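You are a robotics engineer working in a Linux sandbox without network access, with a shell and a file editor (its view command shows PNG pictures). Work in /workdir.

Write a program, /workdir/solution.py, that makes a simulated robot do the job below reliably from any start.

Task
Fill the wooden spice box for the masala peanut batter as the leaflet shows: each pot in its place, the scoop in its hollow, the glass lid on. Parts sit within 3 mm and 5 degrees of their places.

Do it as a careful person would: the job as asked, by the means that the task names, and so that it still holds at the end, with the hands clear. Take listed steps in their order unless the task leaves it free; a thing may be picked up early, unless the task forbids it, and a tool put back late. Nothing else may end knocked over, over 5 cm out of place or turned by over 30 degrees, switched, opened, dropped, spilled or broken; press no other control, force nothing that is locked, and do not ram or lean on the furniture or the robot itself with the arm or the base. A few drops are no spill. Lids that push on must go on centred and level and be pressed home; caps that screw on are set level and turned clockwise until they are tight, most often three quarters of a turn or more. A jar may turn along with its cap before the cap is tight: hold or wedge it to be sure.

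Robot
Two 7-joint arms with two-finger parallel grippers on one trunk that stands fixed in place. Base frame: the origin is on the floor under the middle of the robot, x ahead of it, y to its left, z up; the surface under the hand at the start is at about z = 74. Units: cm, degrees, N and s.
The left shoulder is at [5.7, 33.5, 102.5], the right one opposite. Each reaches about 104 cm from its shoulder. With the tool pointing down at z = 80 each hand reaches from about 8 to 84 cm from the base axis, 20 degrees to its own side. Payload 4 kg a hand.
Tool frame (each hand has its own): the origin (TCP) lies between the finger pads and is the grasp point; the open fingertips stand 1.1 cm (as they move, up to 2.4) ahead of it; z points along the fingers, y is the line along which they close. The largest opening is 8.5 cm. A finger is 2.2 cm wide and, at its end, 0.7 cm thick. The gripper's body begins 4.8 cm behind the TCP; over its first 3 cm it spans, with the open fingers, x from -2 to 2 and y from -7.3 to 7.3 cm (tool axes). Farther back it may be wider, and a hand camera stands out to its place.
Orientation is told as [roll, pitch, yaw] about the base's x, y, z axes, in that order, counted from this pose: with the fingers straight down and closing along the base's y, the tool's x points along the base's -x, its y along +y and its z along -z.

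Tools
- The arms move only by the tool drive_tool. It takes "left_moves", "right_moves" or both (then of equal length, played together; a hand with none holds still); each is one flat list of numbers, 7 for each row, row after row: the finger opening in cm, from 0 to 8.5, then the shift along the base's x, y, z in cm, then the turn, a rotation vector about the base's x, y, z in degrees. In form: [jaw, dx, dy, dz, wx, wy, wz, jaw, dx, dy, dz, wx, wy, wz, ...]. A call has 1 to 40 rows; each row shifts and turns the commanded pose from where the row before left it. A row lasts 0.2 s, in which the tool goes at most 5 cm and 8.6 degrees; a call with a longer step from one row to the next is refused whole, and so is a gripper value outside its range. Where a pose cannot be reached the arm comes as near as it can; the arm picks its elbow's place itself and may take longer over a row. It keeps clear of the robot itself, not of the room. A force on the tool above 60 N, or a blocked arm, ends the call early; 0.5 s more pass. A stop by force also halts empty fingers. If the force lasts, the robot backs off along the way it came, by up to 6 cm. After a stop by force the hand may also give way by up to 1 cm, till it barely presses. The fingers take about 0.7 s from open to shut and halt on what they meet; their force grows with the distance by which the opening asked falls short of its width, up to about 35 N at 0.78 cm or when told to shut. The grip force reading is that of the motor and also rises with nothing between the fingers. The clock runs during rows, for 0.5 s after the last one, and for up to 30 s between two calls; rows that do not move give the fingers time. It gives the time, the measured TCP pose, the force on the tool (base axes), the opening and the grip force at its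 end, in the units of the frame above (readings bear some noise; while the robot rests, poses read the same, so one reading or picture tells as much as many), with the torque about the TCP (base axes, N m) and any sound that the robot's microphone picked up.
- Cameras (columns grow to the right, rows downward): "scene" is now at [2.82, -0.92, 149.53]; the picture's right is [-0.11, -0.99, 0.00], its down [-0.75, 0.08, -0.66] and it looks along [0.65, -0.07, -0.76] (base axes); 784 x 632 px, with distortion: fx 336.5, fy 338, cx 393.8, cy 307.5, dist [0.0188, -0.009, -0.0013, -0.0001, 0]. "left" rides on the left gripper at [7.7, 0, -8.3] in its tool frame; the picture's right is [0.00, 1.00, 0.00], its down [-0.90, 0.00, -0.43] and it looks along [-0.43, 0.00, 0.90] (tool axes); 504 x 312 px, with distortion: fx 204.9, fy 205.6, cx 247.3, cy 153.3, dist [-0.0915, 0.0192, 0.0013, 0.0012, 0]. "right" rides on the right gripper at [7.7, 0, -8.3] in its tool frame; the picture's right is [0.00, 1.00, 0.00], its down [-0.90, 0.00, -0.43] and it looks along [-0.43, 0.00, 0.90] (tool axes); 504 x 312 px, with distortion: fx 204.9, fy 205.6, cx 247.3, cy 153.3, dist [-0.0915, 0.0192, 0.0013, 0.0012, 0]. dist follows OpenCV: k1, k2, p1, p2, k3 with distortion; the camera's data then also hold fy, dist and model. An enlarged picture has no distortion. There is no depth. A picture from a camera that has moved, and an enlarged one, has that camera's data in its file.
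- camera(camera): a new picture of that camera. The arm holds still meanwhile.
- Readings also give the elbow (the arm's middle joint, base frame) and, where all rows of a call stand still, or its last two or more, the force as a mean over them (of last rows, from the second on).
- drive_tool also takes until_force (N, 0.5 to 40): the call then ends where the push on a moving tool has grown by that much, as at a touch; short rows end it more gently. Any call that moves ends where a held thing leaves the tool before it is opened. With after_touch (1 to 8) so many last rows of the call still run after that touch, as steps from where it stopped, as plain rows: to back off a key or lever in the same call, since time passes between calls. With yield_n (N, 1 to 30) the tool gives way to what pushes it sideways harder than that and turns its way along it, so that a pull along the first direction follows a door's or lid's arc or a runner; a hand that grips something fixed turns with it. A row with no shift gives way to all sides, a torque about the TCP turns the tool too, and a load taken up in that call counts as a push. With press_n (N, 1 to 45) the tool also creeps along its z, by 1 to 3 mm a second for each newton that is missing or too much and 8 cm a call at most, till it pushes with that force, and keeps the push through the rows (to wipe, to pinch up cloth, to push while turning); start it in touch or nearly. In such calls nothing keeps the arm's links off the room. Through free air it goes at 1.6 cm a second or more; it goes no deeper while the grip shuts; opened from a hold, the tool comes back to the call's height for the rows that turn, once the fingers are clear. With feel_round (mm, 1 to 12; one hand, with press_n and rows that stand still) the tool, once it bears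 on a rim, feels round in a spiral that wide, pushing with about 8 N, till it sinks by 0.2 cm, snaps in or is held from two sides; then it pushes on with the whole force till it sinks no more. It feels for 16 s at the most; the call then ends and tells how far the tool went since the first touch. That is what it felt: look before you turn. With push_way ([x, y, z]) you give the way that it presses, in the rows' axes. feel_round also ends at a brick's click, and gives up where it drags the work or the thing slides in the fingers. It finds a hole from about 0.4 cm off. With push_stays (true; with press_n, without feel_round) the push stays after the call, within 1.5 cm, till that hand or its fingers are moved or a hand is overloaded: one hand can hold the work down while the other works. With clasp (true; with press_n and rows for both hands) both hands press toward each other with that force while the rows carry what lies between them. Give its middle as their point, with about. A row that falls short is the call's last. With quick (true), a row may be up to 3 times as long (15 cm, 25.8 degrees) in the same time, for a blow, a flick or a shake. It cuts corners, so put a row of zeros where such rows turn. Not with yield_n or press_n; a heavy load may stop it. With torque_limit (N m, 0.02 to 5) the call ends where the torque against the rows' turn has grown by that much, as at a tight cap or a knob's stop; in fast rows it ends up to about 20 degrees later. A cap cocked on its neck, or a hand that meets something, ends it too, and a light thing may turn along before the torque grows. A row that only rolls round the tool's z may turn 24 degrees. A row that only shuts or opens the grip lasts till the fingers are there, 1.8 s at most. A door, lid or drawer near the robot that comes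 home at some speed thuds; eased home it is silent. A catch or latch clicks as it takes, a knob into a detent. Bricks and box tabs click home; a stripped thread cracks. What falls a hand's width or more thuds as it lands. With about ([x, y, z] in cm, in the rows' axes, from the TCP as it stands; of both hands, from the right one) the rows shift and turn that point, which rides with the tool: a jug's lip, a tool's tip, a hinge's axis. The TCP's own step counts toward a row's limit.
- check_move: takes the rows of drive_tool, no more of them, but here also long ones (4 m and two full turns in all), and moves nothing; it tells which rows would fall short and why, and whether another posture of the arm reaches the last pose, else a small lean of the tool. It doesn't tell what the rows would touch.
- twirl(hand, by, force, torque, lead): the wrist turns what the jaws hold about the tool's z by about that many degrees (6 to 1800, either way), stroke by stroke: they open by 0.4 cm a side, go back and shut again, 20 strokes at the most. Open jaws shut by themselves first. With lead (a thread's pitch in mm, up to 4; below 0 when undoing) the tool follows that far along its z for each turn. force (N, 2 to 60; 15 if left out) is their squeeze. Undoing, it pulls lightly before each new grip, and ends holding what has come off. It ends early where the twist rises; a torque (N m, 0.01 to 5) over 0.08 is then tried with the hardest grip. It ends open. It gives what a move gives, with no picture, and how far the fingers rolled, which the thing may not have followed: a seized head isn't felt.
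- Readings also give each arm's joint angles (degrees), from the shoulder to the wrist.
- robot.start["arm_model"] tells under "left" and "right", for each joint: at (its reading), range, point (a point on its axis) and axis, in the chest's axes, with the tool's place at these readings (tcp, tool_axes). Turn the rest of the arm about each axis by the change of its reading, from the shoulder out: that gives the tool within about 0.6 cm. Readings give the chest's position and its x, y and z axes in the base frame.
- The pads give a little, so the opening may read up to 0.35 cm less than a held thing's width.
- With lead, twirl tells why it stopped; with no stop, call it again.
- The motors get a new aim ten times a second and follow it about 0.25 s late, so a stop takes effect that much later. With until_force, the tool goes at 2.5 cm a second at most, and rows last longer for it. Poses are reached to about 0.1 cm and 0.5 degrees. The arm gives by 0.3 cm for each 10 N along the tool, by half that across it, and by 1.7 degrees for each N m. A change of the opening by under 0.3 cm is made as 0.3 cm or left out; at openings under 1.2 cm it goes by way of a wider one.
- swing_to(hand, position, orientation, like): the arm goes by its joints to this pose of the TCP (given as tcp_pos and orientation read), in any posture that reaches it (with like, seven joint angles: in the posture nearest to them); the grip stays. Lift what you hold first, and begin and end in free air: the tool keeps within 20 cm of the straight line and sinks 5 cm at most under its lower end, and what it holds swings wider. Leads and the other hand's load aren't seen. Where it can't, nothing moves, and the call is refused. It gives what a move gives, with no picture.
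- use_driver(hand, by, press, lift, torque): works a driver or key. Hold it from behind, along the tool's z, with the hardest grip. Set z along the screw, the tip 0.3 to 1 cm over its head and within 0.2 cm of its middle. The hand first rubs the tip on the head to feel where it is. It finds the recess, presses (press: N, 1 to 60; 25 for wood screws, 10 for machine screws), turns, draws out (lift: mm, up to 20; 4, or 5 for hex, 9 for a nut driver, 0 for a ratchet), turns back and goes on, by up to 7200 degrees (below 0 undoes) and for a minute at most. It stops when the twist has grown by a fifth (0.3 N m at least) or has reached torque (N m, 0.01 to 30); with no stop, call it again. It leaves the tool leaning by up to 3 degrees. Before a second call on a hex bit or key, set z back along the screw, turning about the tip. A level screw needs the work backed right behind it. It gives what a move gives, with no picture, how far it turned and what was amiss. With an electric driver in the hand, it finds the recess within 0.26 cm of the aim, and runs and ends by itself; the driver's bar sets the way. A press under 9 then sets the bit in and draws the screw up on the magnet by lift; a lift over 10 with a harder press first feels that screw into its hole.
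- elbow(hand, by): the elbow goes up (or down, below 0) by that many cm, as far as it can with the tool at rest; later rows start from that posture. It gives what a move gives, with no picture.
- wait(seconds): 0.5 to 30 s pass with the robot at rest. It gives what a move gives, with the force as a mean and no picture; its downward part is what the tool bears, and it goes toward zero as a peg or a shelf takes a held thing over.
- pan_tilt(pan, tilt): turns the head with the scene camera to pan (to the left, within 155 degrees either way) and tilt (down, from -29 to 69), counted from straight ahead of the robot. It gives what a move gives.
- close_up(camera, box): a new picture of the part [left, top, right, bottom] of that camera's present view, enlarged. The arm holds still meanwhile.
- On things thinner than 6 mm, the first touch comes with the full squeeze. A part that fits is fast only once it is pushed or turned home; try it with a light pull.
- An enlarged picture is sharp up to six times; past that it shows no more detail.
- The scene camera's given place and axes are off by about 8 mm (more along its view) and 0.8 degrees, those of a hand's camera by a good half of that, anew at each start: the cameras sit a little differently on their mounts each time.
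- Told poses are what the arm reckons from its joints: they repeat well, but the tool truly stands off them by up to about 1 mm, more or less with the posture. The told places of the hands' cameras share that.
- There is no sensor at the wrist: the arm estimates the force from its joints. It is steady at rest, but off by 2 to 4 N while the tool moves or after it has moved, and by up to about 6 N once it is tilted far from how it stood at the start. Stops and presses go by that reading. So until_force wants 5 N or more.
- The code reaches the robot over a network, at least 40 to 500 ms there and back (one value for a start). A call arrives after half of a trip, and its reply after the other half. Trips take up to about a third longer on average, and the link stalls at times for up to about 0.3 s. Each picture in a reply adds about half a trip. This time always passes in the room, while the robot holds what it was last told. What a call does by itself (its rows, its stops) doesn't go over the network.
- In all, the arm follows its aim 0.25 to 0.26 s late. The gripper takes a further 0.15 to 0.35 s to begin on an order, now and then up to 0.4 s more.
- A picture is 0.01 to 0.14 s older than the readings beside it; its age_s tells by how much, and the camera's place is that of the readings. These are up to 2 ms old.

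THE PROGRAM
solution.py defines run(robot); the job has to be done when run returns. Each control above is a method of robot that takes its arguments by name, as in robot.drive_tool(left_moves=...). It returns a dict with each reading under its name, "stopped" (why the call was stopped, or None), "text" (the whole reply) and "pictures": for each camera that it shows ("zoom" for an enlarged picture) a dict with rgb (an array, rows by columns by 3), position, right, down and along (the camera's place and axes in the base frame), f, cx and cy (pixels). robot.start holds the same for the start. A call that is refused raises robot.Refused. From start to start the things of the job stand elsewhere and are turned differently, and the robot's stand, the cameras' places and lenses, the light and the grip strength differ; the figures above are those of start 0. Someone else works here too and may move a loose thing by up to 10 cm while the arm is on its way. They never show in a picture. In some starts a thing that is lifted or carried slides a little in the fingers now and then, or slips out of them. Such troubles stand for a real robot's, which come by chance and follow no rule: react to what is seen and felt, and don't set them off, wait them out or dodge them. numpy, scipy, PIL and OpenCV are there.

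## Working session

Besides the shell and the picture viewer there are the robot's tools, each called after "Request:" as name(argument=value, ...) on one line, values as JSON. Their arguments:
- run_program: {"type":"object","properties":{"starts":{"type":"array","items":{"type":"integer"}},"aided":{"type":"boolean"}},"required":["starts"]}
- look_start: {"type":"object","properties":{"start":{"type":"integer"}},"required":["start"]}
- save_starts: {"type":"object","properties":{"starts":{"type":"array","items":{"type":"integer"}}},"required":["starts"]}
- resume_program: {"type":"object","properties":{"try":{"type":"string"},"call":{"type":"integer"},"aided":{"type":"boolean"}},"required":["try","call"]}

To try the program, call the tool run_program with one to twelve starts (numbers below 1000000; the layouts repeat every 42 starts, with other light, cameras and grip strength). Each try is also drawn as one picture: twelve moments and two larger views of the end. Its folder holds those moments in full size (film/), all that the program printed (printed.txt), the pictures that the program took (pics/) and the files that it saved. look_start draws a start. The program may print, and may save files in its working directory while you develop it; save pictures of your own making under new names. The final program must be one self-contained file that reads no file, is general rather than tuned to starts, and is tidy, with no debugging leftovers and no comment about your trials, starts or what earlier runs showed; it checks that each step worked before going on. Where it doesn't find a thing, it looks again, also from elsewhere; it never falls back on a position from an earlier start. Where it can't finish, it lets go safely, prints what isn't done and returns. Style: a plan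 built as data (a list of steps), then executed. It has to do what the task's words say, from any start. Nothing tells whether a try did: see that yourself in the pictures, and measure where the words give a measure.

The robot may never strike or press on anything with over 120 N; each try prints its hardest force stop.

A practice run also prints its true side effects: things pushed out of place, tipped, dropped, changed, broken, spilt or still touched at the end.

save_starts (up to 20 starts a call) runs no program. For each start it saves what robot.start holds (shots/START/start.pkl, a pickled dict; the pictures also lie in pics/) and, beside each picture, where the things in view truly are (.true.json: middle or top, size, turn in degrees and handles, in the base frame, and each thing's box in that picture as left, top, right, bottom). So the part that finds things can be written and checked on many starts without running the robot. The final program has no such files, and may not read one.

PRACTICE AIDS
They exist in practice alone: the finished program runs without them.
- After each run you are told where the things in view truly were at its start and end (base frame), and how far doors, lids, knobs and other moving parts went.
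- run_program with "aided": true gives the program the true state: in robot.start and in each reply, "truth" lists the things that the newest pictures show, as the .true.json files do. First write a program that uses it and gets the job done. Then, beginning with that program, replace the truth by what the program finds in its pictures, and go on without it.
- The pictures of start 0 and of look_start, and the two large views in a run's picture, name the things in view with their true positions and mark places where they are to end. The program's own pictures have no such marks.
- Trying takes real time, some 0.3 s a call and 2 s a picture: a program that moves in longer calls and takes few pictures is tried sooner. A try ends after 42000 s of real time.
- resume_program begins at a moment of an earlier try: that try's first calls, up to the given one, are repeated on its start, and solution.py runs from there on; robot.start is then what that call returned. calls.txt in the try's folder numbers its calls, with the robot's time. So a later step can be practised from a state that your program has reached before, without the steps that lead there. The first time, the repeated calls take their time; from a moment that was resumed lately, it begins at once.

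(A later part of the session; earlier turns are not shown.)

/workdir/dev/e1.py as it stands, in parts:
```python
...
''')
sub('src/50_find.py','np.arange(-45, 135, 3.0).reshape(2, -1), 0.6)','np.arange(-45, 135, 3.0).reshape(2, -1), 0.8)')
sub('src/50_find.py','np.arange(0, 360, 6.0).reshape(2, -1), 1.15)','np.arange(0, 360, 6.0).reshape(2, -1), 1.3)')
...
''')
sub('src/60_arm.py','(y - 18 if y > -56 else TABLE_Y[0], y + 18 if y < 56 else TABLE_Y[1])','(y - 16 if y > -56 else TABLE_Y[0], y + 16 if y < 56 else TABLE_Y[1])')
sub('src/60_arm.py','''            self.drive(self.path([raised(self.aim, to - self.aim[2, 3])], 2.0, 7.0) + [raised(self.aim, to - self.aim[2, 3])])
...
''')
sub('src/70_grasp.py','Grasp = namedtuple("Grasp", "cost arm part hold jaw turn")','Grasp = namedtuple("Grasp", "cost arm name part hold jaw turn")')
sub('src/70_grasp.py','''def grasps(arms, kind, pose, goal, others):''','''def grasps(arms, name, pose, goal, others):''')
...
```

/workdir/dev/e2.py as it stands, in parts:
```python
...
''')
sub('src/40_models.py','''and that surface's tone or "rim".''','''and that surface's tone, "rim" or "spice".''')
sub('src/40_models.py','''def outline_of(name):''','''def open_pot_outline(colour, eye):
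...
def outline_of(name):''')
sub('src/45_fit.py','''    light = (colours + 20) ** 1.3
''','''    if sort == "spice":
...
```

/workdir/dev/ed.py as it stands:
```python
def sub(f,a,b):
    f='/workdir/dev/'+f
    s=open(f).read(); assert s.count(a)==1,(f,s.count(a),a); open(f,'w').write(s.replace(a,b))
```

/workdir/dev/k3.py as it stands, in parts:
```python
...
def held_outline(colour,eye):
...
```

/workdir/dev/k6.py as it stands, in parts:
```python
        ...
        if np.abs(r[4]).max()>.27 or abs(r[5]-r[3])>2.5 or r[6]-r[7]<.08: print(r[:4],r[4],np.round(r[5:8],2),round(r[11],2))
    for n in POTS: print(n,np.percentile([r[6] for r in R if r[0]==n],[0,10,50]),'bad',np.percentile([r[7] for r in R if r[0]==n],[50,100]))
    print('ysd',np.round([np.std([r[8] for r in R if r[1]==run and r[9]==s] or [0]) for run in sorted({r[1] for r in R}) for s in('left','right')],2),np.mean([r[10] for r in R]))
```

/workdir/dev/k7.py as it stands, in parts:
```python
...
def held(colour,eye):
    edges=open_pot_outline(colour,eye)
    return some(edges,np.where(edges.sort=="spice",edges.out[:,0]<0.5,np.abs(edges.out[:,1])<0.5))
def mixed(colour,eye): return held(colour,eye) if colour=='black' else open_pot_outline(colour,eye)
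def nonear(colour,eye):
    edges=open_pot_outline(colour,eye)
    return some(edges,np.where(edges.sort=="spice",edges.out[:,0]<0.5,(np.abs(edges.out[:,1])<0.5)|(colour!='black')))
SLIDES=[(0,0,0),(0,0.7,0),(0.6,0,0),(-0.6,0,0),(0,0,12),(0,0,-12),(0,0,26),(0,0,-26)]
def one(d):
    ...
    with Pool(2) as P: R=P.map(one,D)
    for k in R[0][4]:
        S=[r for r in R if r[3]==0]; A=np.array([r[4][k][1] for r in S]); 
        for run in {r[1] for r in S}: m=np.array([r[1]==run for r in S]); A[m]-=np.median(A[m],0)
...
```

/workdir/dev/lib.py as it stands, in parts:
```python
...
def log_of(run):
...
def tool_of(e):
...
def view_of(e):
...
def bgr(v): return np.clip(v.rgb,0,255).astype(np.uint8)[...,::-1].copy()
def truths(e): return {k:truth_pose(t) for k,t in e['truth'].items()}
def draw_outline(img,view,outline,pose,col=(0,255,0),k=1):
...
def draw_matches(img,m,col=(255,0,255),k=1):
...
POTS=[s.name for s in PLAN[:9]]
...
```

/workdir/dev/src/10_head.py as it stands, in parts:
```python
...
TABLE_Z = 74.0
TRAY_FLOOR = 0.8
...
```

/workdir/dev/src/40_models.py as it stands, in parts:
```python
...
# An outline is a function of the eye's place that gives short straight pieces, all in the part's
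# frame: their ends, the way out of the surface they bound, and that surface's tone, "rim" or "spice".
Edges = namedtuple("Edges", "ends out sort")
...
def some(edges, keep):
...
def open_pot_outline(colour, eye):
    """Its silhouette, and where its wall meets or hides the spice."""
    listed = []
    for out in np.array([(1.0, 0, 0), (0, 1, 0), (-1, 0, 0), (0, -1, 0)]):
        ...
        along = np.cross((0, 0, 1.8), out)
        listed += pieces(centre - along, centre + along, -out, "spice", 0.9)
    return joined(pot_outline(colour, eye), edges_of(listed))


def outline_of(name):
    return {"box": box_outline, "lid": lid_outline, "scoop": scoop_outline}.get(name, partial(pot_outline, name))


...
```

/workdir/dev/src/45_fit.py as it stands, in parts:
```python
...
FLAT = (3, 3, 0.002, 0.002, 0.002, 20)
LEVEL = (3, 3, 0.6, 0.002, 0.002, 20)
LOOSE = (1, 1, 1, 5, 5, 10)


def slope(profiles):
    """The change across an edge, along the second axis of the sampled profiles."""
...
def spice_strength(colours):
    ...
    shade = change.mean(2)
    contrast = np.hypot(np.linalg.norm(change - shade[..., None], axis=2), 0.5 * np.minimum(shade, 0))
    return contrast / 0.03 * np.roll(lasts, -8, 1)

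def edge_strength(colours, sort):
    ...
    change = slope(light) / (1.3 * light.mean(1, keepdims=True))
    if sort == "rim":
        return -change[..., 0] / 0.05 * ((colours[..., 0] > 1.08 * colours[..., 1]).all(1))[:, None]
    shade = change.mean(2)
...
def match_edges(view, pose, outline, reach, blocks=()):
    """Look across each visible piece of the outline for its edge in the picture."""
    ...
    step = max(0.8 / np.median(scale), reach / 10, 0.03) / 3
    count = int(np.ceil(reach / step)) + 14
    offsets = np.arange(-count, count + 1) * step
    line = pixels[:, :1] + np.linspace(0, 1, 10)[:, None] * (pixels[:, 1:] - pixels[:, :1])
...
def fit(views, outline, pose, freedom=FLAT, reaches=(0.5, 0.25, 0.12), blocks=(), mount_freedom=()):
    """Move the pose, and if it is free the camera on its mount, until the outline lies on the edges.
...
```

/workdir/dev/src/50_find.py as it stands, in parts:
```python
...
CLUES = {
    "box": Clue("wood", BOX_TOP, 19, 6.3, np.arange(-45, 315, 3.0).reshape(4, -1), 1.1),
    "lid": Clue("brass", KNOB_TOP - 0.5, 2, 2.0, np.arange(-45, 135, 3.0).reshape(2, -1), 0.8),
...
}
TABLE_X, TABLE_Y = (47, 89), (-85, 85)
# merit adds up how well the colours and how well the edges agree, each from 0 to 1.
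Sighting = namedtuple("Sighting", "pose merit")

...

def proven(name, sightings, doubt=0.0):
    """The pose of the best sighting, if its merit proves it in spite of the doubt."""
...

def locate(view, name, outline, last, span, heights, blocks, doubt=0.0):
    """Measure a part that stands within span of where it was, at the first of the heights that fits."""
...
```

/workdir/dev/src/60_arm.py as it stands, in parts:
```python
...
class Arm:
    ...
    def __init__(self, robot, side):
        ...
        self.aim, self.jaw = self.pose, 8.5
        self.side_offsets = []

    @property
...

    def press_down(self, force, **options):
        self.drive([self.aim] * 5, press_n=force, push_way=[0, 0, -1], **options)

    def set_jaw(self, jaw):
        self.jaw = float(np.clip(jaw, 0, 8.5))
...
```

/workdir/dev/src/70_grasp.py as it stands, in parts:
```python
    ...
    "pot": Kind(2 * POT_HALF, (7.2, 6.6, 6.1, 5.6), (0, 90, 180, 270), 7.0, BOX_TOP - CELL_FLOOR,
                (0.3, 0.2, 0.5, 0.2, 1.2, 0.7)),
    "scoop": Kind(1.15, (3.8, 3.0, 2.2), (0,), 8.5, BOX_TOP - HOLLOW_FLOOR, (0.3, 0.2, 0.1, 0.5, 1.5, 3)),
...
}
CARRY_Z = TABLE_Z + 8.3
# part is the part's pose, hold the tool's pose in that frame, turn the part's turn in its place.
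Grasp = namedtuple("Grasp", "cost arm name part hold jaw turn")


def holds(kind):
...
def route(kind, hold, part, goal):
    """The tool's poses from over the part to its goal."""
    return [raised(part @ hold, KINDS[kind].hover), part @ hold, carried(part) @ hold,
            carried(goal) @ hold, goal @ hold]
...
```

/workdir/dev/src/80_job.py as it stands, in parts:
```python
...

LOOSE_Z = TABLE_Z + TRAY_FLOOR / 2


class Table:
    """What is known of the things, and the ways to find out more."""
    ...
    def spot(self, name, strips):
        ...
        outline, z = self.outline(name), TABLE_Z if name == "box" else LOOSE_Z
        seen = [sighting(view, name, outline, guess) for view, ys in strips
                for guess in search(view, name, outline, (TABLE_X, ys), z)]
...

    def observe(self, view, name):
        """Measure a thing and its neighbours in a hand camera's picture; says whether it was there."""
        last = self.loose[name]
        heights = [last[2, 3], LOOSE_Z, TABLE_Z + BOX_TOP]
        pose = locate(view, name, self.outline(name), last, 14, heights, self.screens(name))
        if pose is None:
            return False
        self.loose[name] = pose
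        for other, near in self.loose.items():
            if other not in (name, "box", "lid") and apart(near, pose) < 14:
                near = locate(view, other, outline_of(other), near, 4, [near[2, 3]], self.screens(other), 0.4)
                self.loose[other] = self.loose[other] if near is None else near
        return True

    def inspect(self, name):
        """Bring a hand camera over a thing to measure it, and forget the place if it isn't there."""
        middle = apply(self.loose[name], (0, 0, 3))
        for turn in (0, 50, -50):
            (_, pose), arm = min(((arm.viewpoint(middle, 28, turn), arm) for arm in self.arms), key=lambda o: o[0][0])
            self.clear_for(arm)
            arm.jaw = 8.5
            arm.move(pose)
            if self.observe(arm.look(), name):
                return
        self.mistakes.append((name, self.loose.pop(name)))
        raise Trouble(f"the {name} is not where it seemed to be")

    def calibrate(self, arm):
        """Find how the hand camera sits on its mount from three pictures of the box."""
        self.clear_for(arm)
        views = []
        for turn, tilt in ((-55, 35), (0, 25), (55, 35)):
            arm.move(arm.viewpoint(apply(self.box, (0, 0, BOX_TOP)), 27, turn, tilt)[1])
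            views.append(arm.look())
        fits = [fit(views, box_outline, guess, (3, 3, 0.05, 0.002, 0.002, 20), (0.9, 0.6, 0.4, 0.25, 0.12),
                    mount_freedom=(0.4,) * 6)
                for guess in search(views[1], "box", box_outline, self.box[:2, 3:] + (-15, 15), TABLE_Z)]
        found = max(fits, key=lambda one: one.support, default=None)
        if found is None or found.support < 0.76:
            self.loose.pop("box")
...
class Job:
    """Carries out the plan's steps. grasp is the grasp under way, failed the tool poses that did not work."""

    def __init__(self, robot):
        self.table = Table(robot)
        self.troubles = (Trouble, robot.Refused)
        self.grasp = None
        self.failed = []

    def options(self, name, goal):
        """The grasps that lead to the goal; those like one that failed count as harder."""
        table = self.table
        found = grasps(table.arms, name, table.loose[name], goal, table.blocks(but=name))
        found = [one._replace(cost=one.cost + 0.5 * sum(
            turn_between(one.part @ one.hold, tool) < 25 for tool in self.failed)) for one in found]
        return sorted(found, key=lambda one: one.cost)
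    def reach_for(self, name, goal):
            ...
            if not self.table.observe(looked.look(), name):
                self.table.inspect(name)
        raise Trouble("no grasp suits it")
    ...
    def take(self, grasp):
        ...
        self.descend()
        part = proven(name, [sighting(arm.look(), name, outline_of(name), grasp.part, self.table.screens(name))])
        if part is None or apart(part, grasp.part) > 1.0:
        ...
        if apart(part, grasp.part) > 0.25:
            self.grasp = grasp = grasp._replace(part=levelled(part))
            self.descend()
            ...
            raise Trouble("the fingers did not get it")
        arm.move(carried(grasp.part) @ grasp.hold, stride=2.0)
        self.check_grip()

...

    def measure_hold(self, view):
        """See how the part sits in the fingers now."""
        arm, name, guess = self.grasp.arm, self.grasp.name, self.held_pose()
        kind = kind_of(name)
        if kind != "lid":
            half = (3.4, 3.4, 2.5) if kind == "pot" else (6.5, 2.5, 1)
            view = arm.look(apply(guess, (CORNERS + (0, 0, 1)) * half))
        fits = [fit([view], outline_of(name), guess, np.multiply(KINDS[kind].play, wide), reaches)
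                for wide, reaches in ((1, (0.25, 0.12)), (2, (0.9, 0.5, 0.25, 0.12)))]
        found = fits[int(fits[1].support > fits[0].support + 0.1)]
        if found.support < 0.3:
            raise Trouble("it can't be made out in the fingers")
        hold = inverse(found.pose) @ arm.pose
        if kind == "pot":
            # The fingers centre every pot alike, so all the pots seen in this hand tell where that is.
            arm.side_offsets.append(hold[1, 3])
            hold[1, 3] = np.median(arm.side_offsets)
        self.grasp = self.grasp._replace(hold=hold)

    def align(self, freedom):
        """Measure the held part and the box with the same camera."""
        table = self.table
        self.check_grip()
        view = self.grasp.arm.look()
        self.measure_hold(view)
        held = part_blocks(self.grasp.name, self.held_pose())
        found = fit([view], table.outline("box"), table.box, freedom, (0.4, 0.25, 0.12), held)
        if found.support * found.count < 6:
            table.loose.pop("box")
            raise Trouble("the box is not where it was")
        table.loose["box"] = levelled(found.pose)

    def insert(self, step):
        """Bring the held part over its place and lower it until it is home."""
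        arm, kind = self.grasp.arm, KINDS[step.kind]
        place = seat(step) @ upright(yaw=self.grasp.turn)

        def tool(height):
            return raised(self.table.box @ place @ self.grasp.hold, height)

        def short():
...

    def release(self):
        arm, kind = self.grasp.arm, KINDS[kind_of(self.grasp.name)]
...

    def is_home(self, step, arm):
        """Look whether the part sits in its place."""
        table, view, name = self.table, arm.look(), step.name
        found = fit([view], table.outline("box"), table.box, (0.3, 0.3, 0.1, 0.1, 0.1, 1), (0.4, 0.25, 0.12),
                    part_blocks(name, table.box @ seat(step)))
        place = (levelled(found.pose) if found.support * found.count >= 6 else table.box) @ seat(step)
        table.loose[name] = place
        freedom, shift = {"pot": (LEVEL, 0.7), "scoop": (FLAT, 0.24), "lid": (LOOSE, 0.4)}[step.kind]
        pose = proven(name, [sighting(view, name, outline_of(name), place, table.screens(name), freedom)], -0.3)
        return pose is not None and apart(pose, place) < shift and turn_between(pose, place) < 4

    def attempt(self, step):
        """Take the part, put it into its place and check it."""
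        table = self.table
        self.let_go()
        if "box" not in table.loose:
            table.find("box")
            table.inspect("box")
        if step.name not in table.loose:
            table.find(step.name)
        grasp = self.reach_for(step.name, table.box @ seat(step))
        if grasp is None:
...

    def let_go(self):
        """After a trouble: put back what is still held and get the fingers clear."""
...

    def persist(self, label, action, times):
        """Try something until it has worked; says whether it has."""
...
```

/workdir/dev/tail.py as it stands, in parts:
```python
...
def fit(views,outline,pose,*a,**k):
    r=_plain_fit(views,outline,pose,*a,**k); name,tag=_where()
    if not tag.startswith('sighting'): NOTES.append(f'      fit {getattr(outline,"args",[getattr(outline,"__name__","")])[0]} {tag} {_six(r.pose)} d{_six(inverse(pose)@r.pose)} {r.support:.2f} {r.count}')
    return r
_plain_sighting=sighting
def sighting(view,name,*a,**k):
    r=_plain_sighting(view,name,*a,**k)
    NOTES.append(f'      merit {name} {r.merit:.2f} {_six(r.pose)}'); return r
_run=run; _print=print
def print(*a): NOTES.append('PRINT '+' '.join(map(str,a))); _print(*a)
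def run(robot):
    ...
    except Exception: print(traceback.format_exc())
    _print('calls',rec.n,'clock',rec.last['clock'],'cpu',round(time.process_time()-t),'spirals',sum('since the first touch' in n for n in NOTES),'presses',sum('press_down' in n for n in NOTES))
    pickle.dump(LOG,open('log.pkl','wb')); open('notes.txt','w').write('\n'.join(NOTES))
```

```bash
cd /workdir/dev; python - <<'EOF'
from ed import sub
sub('src/45_fit.py','''    count = int(np.ceil(reach / step)) + 14
''','''    count = int(np.ceil(max(reach, 0.9 * ("spice" in edges.sort)) / step)) + 14
''')
EOF
python k7.py
```

```text
held       sd [0.16 0.07 0.11] max [0.65 0.19 0.4 ] lean [0.87 3.11 8.17] lost [('whi', 1), ('bla', 6), ('bla', 6), ('yel', 13), ('yel', 12), ('yel', 11), ('yel', 10), ('whi', 0), ('pur', 13), ('bla', 0)] thin 27 tilted [-2. -1. -4. -3.  4. -5. -1. -5.  1. -5.  0. -0.  1.  1. -2.  1. -0.  1. -1.]
held0.7    sd [0.1  0.07 0.1 ] max [0.61 0.18 0.28] lean [0.27 0.76 8.17] lost [('whi', 1), ('bla', 6), ('bla', 6), ('yel', 13), ('yel', 12), ('yel', 11), ('yel', 10), ('pur', 13)] thin 28 tilted 
held1.5    sd [0.12 0.07 0.1 ] max [0.63 0.18 0.34] lean [0.48 1.33 8.17] lost [('whi', 1), ('bla', 6), ('bla', 6), ('yel', 13), ('yel', 12), ('yel', 11), ('yel', 10), ('pur', 13), ('bla', 0)] thin 27 tilted 
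mixed      sd [0.12 0.07 0.1 ] max [0.6  0.18 0.39] lean [0.78 2.49 8.17] lost [('bla', 6), ('bla', 6), ('bla', 0)] thin 11 tilted [-1. -2. -4. -3. -1.  2.  0.  0.  0.  0.  2. -1.  1.  0. -2.  1. -0.  1. -1.]
mixed0.7   sd [0.08 0.07 0.09] max [0.57 0.18 0.25] lean [0.25 0.74 8.17] lost [('bla', 6), ('bla', 6)] thin 11 tilted 
mixed1.5   sd [0.09 0.07 0.09] max [0.58 0.18 0.34] lean [0.36 1.3  8.17] lost [('bla', 6), ('bla', 6), ('bla', 0)] thin 11 tilted 
nonear     sd [0.12 0.07 0.1 ] max [0.56 0.18 0.39] lean [0.54 3.18 8.17] lost [('bla', 6), ('bla', 6), ('bla', 0)] thin 11 tilted [-1. -2. -4. -3. -1.  1.  0.  1.  1.  1.  0. -1.  1.  0. -2.  1. -1.  1. -1.]
nonear0.7  sd [0.1  0.07 0.09] max [0.58 0.18 0.26] lean [0.26 1.03 8.17] lost [('bla', 6), ('bla', 6)] thin 11 tilted 
nonear1.5  sd [0.11 0.07 0.09] max [0.57 0.18 0.34] lean [0.33 1.76 8.17] lost [('bla', 6), ('bla', 6), ('bla', 0)] thin 11 tilted 
```

```bash
cd /workdir/dev; cat > k8.py <<'EOF'
from k7 import *
ims=[]
for d in D:
    if d['name']!='black' or d['zoom']['truth']['black']['tilt']>10: continue
    r=one(d); o=r[4]['mixed']; print(r[1:4],o[0],np.round(o[2:],2))
    if np.abs(o[0]).max()>.22 or o[2]>2.5 or o[3]-o[4]<.1:
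        e=d['zoom']; v=view_of(e); im=np.clip(bgr(v)*2.,0,255).astype(np.uint8); g=tool_of(e)@inverse(d['take']['hold'])
        f=fit([v],partial(held,'black'),g,(.5,.2,.5,.3,5,.7),(.6,.4,.25,.12))
        draw_outline(im,v,partial(held,'black'),f.pose); draw_matches(im,match_edges(v,f.pose,partial(held,'black'),.25)); ims.append(im[:312,90:410])
ims+=[ims[0]*0]*(-len(ims)%5)
cv2.imwrite('/tmp/v.png',np.vstack([np.hstack(ims[i:i+5]) for i in range(0,len(ims),5)]))
EOF
python k8.py
```

```text
('011_start44', 66, 0) [ 0.13 -0.07  0.24] [1.58 0.88 0.77]
('011_start44', 68, 0) [ 0.18 -0.02  0.16] [1.23 0.82 0.65]
('011_start52', 57, 0) [ 0.06 -0.02  0.03] [0.37 1.   0.76]
('011_start52', 59, 0) [ 0.02 -0.12  0.02] [0.7  1.   0.73]
('012_start10', 74, 0) [ 0.15 -0.11  0.27] [2.8 1.  1. ]
('012_start10', 76, 0) [ 0.16 -0.04  0.21] [0.84 1.   1.  ]
('012_start10', 78, 6) [ 0.33 -0.04  0.5 ] [1.67 0.94 0.94]
('012_start10', 80, 6) [0.27 0.01 0.41] [2.54 1.   1.  ]
('012_start45', 60, 0) [0.14 0.08 0.14] [1.9  1.   0.95]
('012_start45', 62, 0) [-0.04  0.08  0.11] [8.17 1.   0.88]
('012_start47', 67, 0) [ 0.06 -0.08  0.27] [1.41 0.88 0.88]
('012_start47', 69, 0) [ 0.05 -0.07  0.24] [1.15 0.88 0.88]
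('012_start48', 57, 1) [0.14 0.01 0.18] [0.61 1.   0.88]
('012_start48', 59, 0) [0.12 0.01 0.13] [0.23 1.   0.82]
('012_start63', 74, 0) [0.27 0.11 0.38] [3.16 1.   1.  ]
('012_start63', 76, 1) [0.13 0.04 0.2 ] [1.07 1.   0.94]
```

View /tmp/v.png

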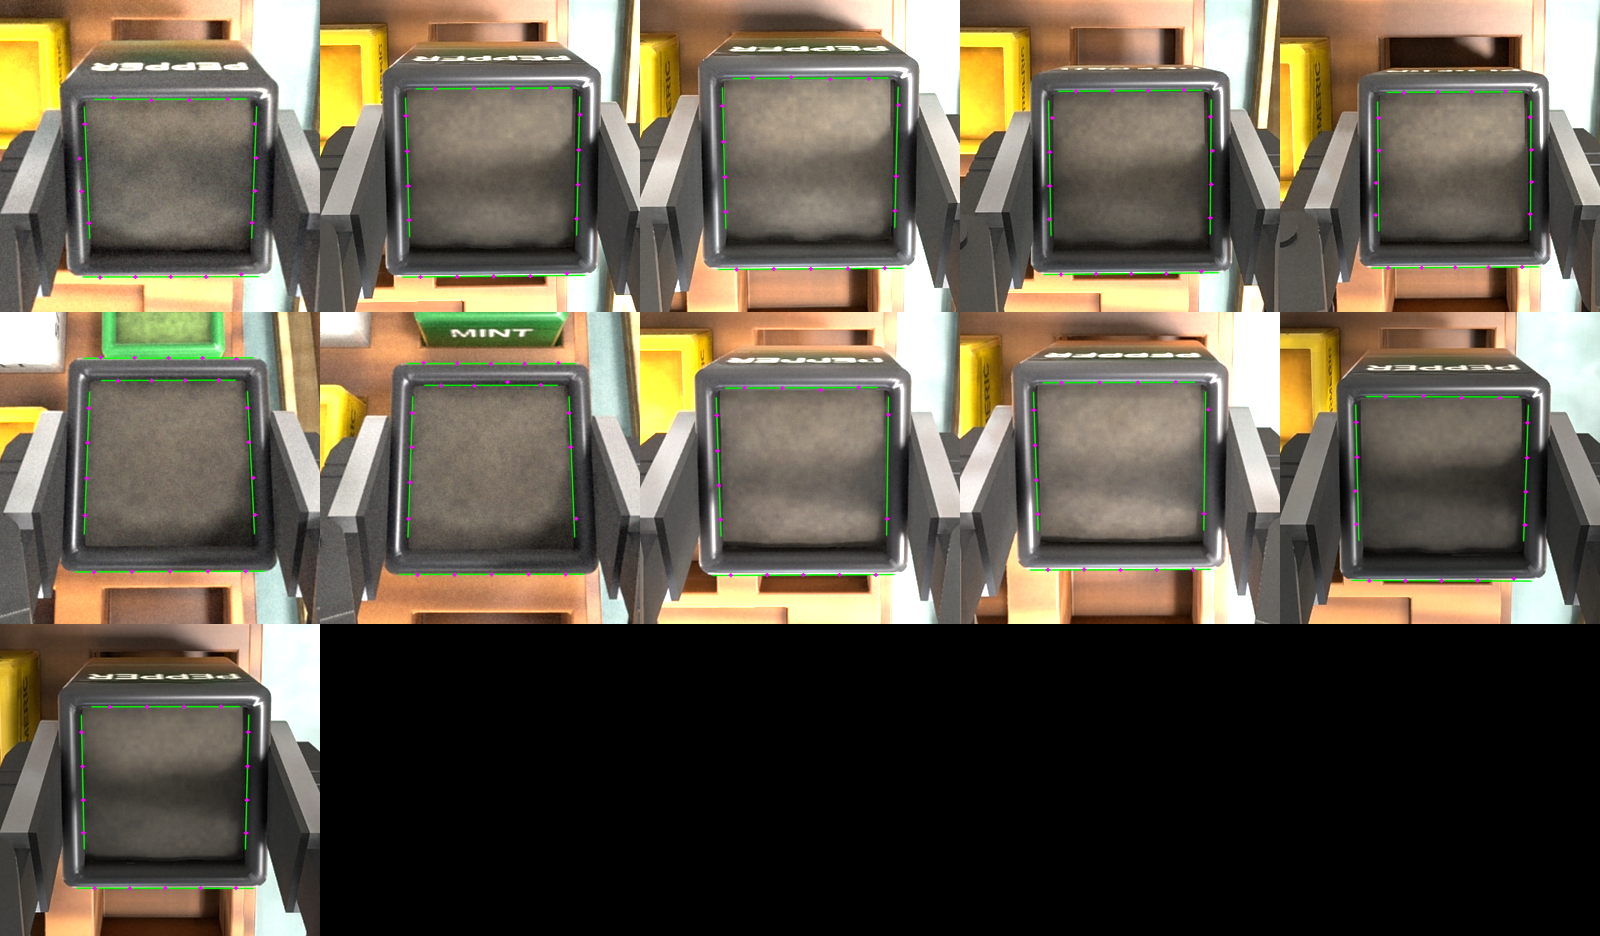

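```bash
cd /workdir/dev; python - <<'EOF'
from ed import sub
sub('src/45_fit.py','0.5 * np.minimum(shade, 0))','0.2 * shade)')
sub('src/45_fit.py','''    if sort == "rim":
        return -change[..., 0]''','''    if sort == "salt":
        return -change[..., 1] / 0.05
    if sort == "rim":
        return -change[..., 0]''')
sub('src/40_models.py','-out, "spice", 0.9)','-out, "salt" if colour == "white" else "spice", 0.9)')
sub('k7.py','edges.sort=="spice",edges.out[:,0]<0.5,np.abs','np.isin(edges.sort,["spice","salt"]),edges.out[:,0]<0.5,np.abs')
sub('k7.py','edges.sort=="spice",edges.out[:,0]<0.5,(np.abs','np.isin(edges.sort,["spice","salt"]),edges.out[:,0]<0.5,(np.abs')
sub('k7.py',"    for k in R[0][4]:\n","""    for n in POTS:
        A=np.array([[*r[4]['mixed'][1],r[4]['mixed'][2],r[4]['mixed'][3]] for r in R if r[3]==0 and r[0]==n]); print(n,A.mean(0),A.std(0))
    for k in R[0][4]:\n""")
EOF
python k7.py
```

```text
red [ 0.06 -0.01 -0.02  1.39  0.93] [0.14 0.07 0.04 1.1  0.04]
white [ 0.09 -0.01  0.11  1.37  0.85] [0.13 0.05 0.04 1.25 0.04]
green [ 0.01 -0.03 -0.02  0.54  0.96] [0.09 0.05 0.04 0.54 0.03]
blue [ 0.01  0.04 -0.07  0.73  0.97] [0.09 0.06 0.05 0.35 0.03]
yellow [ 0.09 -0.   -0.03  1.83  0.89] [0.1  0.05 0.04 1.18 0.05]
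black [ 0.   -0.02  0.03  0.73  0.99] [0.14 0.07 0.06 0.33 0.02]
pink [ 0.06 -0.03  0.03  0.45  0.92] [0.12 0.07 0.06 0.33 0.06]
purple [ 0.07  0.09 -0.05  0.83  1.  ] [0.06 0.05 0.07 0.46 0.  ]
orange [ 0.02  0.02 -0.08  0.72  0.98] [0.11 0.09 0.05 0.48 0.03]
held       sd [0.18 0.07 0.1 ] max [0.71 0.18 0.33] lean [0.95 3.5  8.96] lost [('pin', 1), ('whi', 1), ('red', 0), ('yel', 13), ('yel', 12), ('yel', 11), ('yel', 10), ('whi', 0), ('pur', 13), ('red', 0)] thin 27 tilted [-2. -1.  0. -1.  4. -5. -1. -5.  1. -5.  0. -0.  1.  1. -2.  1. -0.  1. -1.]
held0.7    sd [0.14 0.07 0.09] max [0.66 0.18 0.3 ] lean [0.28 1.18 8.96] lost [('whi', 1), ('red', 0), ('yel', 13), ('yel', 12), ('yel', 11), ('yel', 10), ('pur', 13), ('red', 0), ('yel', 0)] thin 30 tilted 
held1.5    sd [0.15 0.07 0.09] max [0.66 0.18 0.31] lean [0.51 1.57 8.96] lost [('whi', 1), ('red', 0), ('yel', 13), ('yel', 12), ('yel', 11), ('yel', 10), ('pur', 13), ('red', 0)] thin 30 tilted 
mixed      sd [0.1  0.07 0.07] max [0.33 0.18 0.19] lean [0.77 2.36 5.52] lost [] thin 6 tilted [-1. -1.  0. -1. -1. -0.  0.  1. -1.  1.  2. -1.  1.  0. -2.  1. -0.  1. -1.]
mixed0.7   sd [0.08 0.07 0.07] max [0.49 0.18 0.17] lean [0.25 0.71 5.52] lost [] thin 7 tilted 
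mixed1.5   sd [0.08 0.07 0.07] max [0.48 0.18 0.18] lean [0.34 0.99 5.52] lost [] thin 7 tilted 
nonear     sd [0.1  0.07 0.07] max [0.5  0.18 0.19] lean [0.57 2.34 6.73] lost [] thin 8 tilted [-1. -2.  0. -1. -1.  1.  1.  1.  1.  1.  0. -0.  1.  0. -2.  1. -1.  1. -1.]
nonear0.7  sd [0.09 0.07 0.07] max [0.52 0.18 0.17] lean [0.26 0.73 6.73] lost [] thin 10 tilted 
nonear1.5  sd [0.09 0.07 0.07] max [0.51 0.18 0.19] lean [0.32 1.3  6.73] lost [] thin 9 tilted 
```

```bash
cd /workdir/dev; cat > e3.py <<'EOF'
from ed import sub
sub('src/40_models.py','''and that surface's tone, "rim" or "spice".''','''and that surface's tone or sort.''')
sub('src/40_models.py','''    """Its silhouette, and where its wall meets or hides the spice."""
''','''    """Its silhouette, and where its wall meets or hides the spice."""
''')
sub('src/40_models.py','''def outline_of(name):''','''def held_outline(name, eye):
    """What can be made out of a part in the fingers; these are as black as the black pot and shade it."""
    if name in ("scoop", "lid"):
        return outline_of(name)(eye)
    edges = open_pot_outline(name, eye)
    clear = np.where(edges.sort == "spice", edges.out[:, 0] < 0.5, np.abs(edges.out[:, 1]) < 0.5)
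    return some(edges, clear | (name != "black"))


def outline_of(name):''')
sub('src/50_find.py',open('src/50_find.py').read().split('def sighting')[1].split('def proven')[0],'''(views, name, outline, guess, blocks=(), freedom=LEVEL, reaches=(0.4, 0.25, 0.12)):
    """Measure the part, starting from the guess."""
    found = fit(views, outline, guess, freedom, reaches, blocks)
    if freedom is LEVEL and lean_of(guess) < 1 and name not in ("box", "lid"):
        floor = floor_under(views[0], name, found.pose, blocks)
        if floor is not None and abs(floor - found.pose[2, 3]) < 2.0:
            ray = apply(found.pose, (0, 0, CLUES[kind_of(name)].height)) - views[0].eye
            standing = frame(ray * (floor - found.pose[2, 3]) / ray[2]) @ found.pose
            found = fit(views, outline, standing, FLAT, reaches, blocks)
    parted = weight = 0.0
    for view in views:
        edges = outline(apply(inverse(found.pose), view.eye))
        seen = view.sees(apply(found.pose, edges.ends.mean(1) + 0.2 * edges.out), blocks)
        parted += parting(view, some(edges, seen), found.pose, np.zeros((1, 3)))[0]
        weight += max(seen.sum(), len(seen) / 2, 1)
    within_reach = TABLE_X[0] < found.pose[0, 3] < TABLE_X[1]
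    return Sighting(found.pose, within_reach * (parted / weight + found.support * min(1, found.count / 10)))


''')
s=open('src/50_find.py').read()
s=s[:s.index('def locate')]+'''def around(pose, span):
    """The area of the table within span of the pose."""
    return np.clip(pose[:2, 3:] + (-span, span), *np.transpose([TABLE_X, TABLE_Y])[:, :, None])


def locate(view, name, outline, last, span, blocks, doubt=0.0):
    """Measure a part that is where it was, or else stands within span of there."""
    seen = [sighting([view], name, outline, last, blocks)]
    if proven(name, seen, 0.6) is None:
        seen += [sighting([view], name, outline, guess, blocks)
                 for guess in search(view, name, outline, around(last, span), last[2, 3])]
    return proven(name, seen, doubt)


def locate_fallen(views, name, outline, last, span, blocks):
    """Measure a part from several sides; it may rest on other things and lean any way."""
    measure = partial(sighting, views, name, outline, blocks=blocks, reaches=(1.2, 0.8, 0.5, 0.25, 0.12))
    middle = frame((0, 0, CLUES[kind_of(name)].height))
    seen = [measure(guess, freedom=ANY_HEIGHT) for z in (LOOSE_Z, LOOSE_Z + 2.6, LOOSE_Z + 5.2)
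            for guess in search(views[0], name, outline, around(last, span), z)]
    if not seen:
        return None
    level = max(seen, key=lambda one: one.merit)
    ways = [(lean * np.cos(way), lean * np.sin(way), turn) for lean, way, turn in itertools.product(
        (15, 35), np.radians(range(0, 360, 45)), (-20, 0, 20) if kind_of(name) == "pot" else (0,))]
    leaning = max((measure(level.pose @ middle @ nudge((0, 0, 0, *way)) @ inverse(middle), freedom=ANY_WAY)
                   for way in [(0, 0, 0)] + ways * int(level.merit < 1.85)), key=lambda one: one.merit)
    return proven(name, [leaning if lean_of(leaning.pose) > 4 and leaning.merit > level.merit else level])
'''
open('src/50_find.py','w').write(s)
sub('src/50_find.py','TABLE_X, TABLE_Y = (47, 89), (-85, 85)\n','TABLE_X, TABLE_Y = (47, 89), (-85, 85)\nLOOSE_Z = TABLE_Z + TRAY_FLOOR / 2\n')
sub('src/45_fit.py','LOOSE = (1, 1, 1, 5, 5, 10)\n','LOOSE = (1, 1, 1, 5, 5, 10)\nANY_HEIGHT = (3, 3, 3, 0.002, 0.002, 20)\nANY_WAY = (3, 3, 3, 20, 20, 20)\n')
sub('src/60_arm.py','''    def press_down(self, force, **options):
        self.drive([self.aim] * 5, press_n=force, push_way=[0, 0, -1], **options)

''','')
sub('src/60_arm.py','        self.side_offsets = []\n','')
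sub('src/70_grasp.py','return [raised(part @ hold, KINDS[kind].hover), part @ hold,','return [part @ upright(z=KINDS[kind].hover) @ hold, part @ hold,')
sub('src/70_grasp.py','(0.3, 0.2, 0.5, 0.2, 1.2, 0.7)','(0.3, 0.2, 0.3, 0.2, 1.5, 0.5)')
sub('src/70_grasp.py','''Grasp = namedtuple(''','''Grasp = namedtuple(''')
sub('src/70_grasp.py','''CARRY_Z = TABLE_Z + 8.3
''','''CARRY_Z = TABLE_Z + 8.3
# Ways in which a part may have slid in the fingers, in the tool frame.
SLIDES = [nudge((x, 0, z + 1, 0, pitch, 0)) @ frame((0, 0, -1)) for x, z, pitch in (
    (0, 0, 0), (0, 0.7, 0), (0.6, 0, 0), (-0.6, 0, 0), (0, 0, 12), (0, 0, -12), (0, 0, 26), (0, 0, -26))]
''')

J='src/80_job.py'
sub(J,'''LOOSE_Z = TABLE_Z + TRAY_FLOOR / 2


''','')
sub(J,'sighting(view, name, outline, guess) for view, ys','sighting([view], name, outline, guess) for view, ys')
s=open(J).read()
def between(a,b,new):
    global s
    i=s.index(a); j=s.index(b,i); s=s[:i]+new+s[j:]
between('    def observe','    def calibrate','''    def observe(self, view, name):
        """Measure a thing and its neighbours in a hand camera's picture; says whether it was there."""
        pose = locate(view, name, self.outline(name), self.loose[name], 14, self.screens(name))
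        if pose is None:
            return False
        self.loose[name] = pose
        for other, near in self.loose.items():
            if other not in (name, "box", "lid") and apart(near, pose) < 14:
                near = locate(view, other, outline_of(other), near, 4, self.screens(other), 0.4)
                self.loose[other] = self.loose[other] if near is None else near
        return True

    def examine(self, name):
        """Measure a thing from several sides with a hand camera, and forget the place if it isn't there."""
        middle = np.array([*self.loose[name][:2, 3], TABLE_Z + 4])
        arm = min(self.arms, key=lambda one: one.viewpoint(middle, 27)[0])
        self.clear_for(arm)
        arm.jaw, views = 8.5, []
        for offset in ((0, 0, 0), (-6, 10, 0), (-6, -10, 0), (9, 0, 0)):
            arm.move(arm.viewpoint(apply(upright(*middle, arm.bearing(middle)), offset), 27)[1])
            views.append(arm.look())
        pose = locate_fallen(views, name, self.outline(name), self.loose[name], 14, self.screens(name))
        if pose is None:
            self.mistakes.append((name, self.loose.pop(name)))
            raise Trouble(f"the {name} is not where it seemed to be")
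        self.loose[name] = pose

    def track_box(self, view, cover):
        """Follow the box in a picture in which the given blocks cover some of it."""
        near, far = (fit([view], self.outline("box"), self.box, (by, by, 0.1, 0.1, 0.1, 3 * by), reaches, cover)
                     for by, reaches in ((0.3, (0.4, 0.25, 0.12)), (2, (1.6, 1.0, 0.6, 0.4, 0.25, 0.12))))
        found = far if far.count > 1.2 * near.count + 3 else near
        if found.support < 0.28:
            del self.loose["box"]
            raise Trouble("the box is not where it was")
        if found.count >= 15:
            self.loose["box"] = levelled(found.pose)

''')
between('    """Carries out the plan','    def options','''    """Carries out the plan's steps.

    grasp is the grasp under way, failed the tool poses that did not work for this step,
    and stands the places from which parts were first taken.
    """

    def __init__(self, robot):
        self.table = Table(robot)
        self.troubles = (Trouble, robot.Refused)
        self.grasp = None
        self.failed = []
        self.stands = {}

''')
s=s.replace('self.table.inspect(name)','self.table.examine(name)').replace('table.inspect(','table.examine(')
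s=s.replace('[sighting(arm.look(), name,','[sighting([arm.look()], name,').replace('grasp._replace(part=levelled(part))','grasp._replace(part=part)')
s=s.replace('''        arm.move(carried(grasp.part) @ grasp.hold, stride=2.0)
''','''        self.stands.setdefault(name, levelled(grasp.part))
        arm.move(carried(grasp.part) @ grasp.hold, stride=2.0)
''')
between('    def measure_hold','    def release','''    def measure_hold(self, view):
        """See how the part sits in the fingers now."""
        arm, name, hold, guess = self.grasp.arm, self.grasp.name, self.grasp.hold, self.held_pose()
        kind, outline = kind_of(name), partial(held_outline, name)
        if kind != "lid":
            half = (3.4, 3.4, 2.5) if kind == "pot" else (6.5, 2.5, 1)
            view = arm.look(apply(guess, (CORNERS + (0, 0, 1)) * half))
        fits = [fit([view], outline, arm.pose @ slide @ inverse(hold), np.multiply(KINDS[kind].play, 3),
                    (0.6, 0.4, 0.25, 0.12)) for slide in SLIDES]
        rough = max(fits, key=lambda one: one.support + 0.05 * (one is fits[0])).pose
        turned = turn_between(rough, guess) > 6
        start = rough if turned else frame(((rough - guess) @ hold)[:3, 3]) @ guess
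        found = fit([view], outline, start, KINDS[kind].play, (0.2, 0.12))
        if found.support < 0.3:
            raise Trouble("it can't be made out in the fingers")
        self.grasp = self.grasp._replace(hold=inverse(found.pose) @ arm.pose)
        if turned:
            raise Trouble("it has turned in the fingers")

    def align(self):
        """Measure the held part and the box with the same camera."""
        self.check_grip()
        view = self.grasp.arm.look()
        self.measure_hold(view)
        self.table.track_box(view, part_blocks(self.grasp.name, self.held_pose()))

    def insert(self, step):
        """Bring the held part over its place and lower it until it is home; if it catches, try a little aside."""
        arm, depth = self.grasp.arm, KINDS[step.kind].depth
        place = seat(step) @ upright(yaw=self.grasp.turn)
        low, high = depth + 0.7, CARRY_Z - (self.table.box @ place)[2, 3]

        def tool(height, aside=(0, 0)):
            return self.table.box @ place @ upright(*aside, height) @ self.grasp.hold

        def short():
            return arm.pose[2, 3] - tool(0)[2, 3]

        arm.move(tool(high), stride=3.0)
        self.align()
        arm.move(tool(high))
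        if arm.feel(tool(low)) and short() > low + 0.5:
            raise Trouble("something is in the way over its place")
        for aside in ((0, 0), (-0.18, 0), (0.18, 0), (0, 0.18), (0, -0.18)):
            self.align()
            arm.move(tool(low, aside))
            for _ in range(3):
                if not arm.feel(tool(-0.6, aside), stride=0.25) or short() < 0.3:
                    break
            self.check_grip()
            if short() < max(0.4, depth / 3):
                return
            arm.move(raised(arm.aim, low - short()))
        raise Trouble("it does not go home")

''')
between('    def is_home','    def attempt','''    def is_home(self, step, arm):
        """Look whether the part sits in its place."""
        table, view, name = self.table, arm.look(), step.name
        table.loose[name] = table.box @ seat(step)
        table.track_box(view, part_blocks(name, table.loose[name]))
        place = table.box @ seat(step)
        freedom, shift = {"pot": (LEVEL, 0.7), "scoop": (FLAT, 0.24), "lid": (LOOSE, 0.4)}[step.kind]
        pose = proven(name, [sighting([view], name, outline_of(name), place, table.screens(name), freedom)], -0.3)
        return pose is not None and apart(pose, place) < shift and turn_between(pose, place) < 4

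''')
between('    def let_go','    def persist','''    def best_stand(self):
        """The known stand on which the held part is set down most easily."""
        arm, name, hold = self.grasp.arm, self.grasp.name, self.grasp.hold
        kind, others = KINDS[kind_of(name)], self.table.blocks(but=name)
        body = np.vstack([apply(pose, CORNERS * half) for pose, half in part_blocks(name, np.eye(4))])
        points = np.vstack([body, apply(hold, gripper_points(kind.width + 0.7))])

        def cost(place):
            return (arm.strain(place @ hold) + arm.strain(carried(place) @ hold) + apart(place, arm.pose) / 80
                    + turn_between(place @ hold, arm.pose) / 400 + 5 * max(0, 0.5 - gap(apply(place, points), others)))

        return min((stand @ upright(yaw=turn) for other, stand in self.stands.items() for turn in kind.turns
                    if kind_of(other) == kind_of(name)), key=cost)

    def let_go(self):
        """After a trouble: set down what is still held and get the fingers clear; says if something has fallen."""
        if self.grasp is None:
            return None
        arm, name = self.grasp.arm, self.grasp.name
        width = KINDS[kind_of(name)].width
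        if arm.grips(width):
            self.stands.setdefault(name, levelled(self.grasp.part))
            self.set_down(self.best_stand())
            return None
        fallen = arm.jaw < width
        self.table.loose[name] = levelled(self.held_pose()) if fallen else self.grasp.part
        arm.set_jaw(max(arm.jaw, min(self.grasp.jaw, width + 0.7)))
        arm.rise()
        self.grasp = None
        return name if fallen else None

''')
s=s.replace('''        self.let_go()
        if "box" not in table.loose:
            table.find("box")
            table.examine("box")
        if step.name not in table.loose:
            table.find(step.name)
''','''        fallen = self.let_go()
        if fallen:
            table.examine(fallen)
        for name in ("box", step.name):
            if name not in table.loose:
                table.find(name)
                table.examine(name)
''')
open(J,'w').write(s)
sub('tail.py',"""'spirals',sum('since the first touch' in n for n in NOTES),'presses',sum('press_down' in n for n in NOTES))""","""'feels',sum('feel<insert' in n for n in NOTES)-22,'aligns',sum('PIC' in n and ' align' in n for n in NOTES)-22)""")
sub('tail.py',"if not tag.startswith('sighting')","if not tag.startswith('sighting') and not (tag.startswith('measure_hold') and a[1][0]>.3)")
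sub('tail.py',"    NOTES.append(f'      merit","    if r.merit>.8 and k.get('freedom') is not ANY_WAY: NOTES.append(f'      merit")
sub('tail.py',"{_six(r.pose)}'); return r","{_six(r.pose)}')\n    return r")
EOF
python e3.py; ./build.sh
cat > k9.py <<'EOF'
from lib import *
D=[d for d in pickle.load(open('H.pkl','rb')) if d['name']=='scoop']
class A: pass
def run_measure(e,hold,wide):
    j=Job.__new__(Job); a=A(); a.pose=tool_of(e); a.look=lambda *x: view_of(e); j.grasp=Grasp(0,a,e['name'],None,hold,0,0)
    try: j.measure_hold(view_of(wide)); m=''
    except Trouble as t: m=str(t)
    p=j.held_pose(); T=truths(e)[e['name']]
    print(e['name'],(p-T)[:3,3],round(wrap(yaw_of(p)-yaw_of(T),180),1),round(lean_of(p),1),e['truth'][e['name']]['tilt'],m)
for d in D: run_measure(d['zoom'],d['take']['hold'],d['wide'])
for run in('011_start44','011_start52','012_start47','012_start48','012_start63'):
    L=log_of(run); t=[e for e in L if e['name']=='lid' and e['tag']=='take'][-1]
    for e in L:
        if e['name']=='lid' and e['tag'].startswith('align'): run_measure(e,t['hold'],e)
EOF
python k9.py
```

```text
1475 ../solution.py
scoop [0.15 0.01 0.09] -0.0 0.2 0 
scoop [0.1  0.13 0.19] 0.2 1.7 1 
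scoop [ 0.03 -0.1  -0.  ] 0.0 0.5 0 
scoop [-0.03 -0.07  0.08] -0.3 1.5 1 
scoop [-0.06 -0.07  0.37] -0.4 0.9 2 
scoop [-0.08 -0.05  0.31] -0.9 1.3 2 
scoop [0.01 0.09 0.32] -0.1 0.2 0 
scoop [ 0.02  0.31 -0.02] -0.8 6.7 1 it has turned in the fingers
scoop [-0.    0.08  0.1 ] 0.6 0.1 0 
scoop [0.01 0.   0.04] 0.6 0.6 0 
lid [0.07 0.05 0.09] -0.1 0.5 1 
lid [0.08 0.06 0.04] -1.1 0.5 0 
lid [ 0.03 -0.08 -0.08] -0.1 1.0 0 
lid [-0.04 -0.03 -0.01] -0.1 0.4 1 
lid [-0.   -0.11 -0.02] -0.2 0.2 0 
lid [-0.03  0.06  0.04] -1.5 0.6 0 
lid [0.14 0.08 0.04] -0.2 0.7 0 
lid [0.04 0.06 0.15] -0.7 0.4 1 
lid [-0.02 -0.04  0.2 ] -0.1 0.9 1 
lid [0.01 0.04 0.1 ] 0.4 0.2 1 
```

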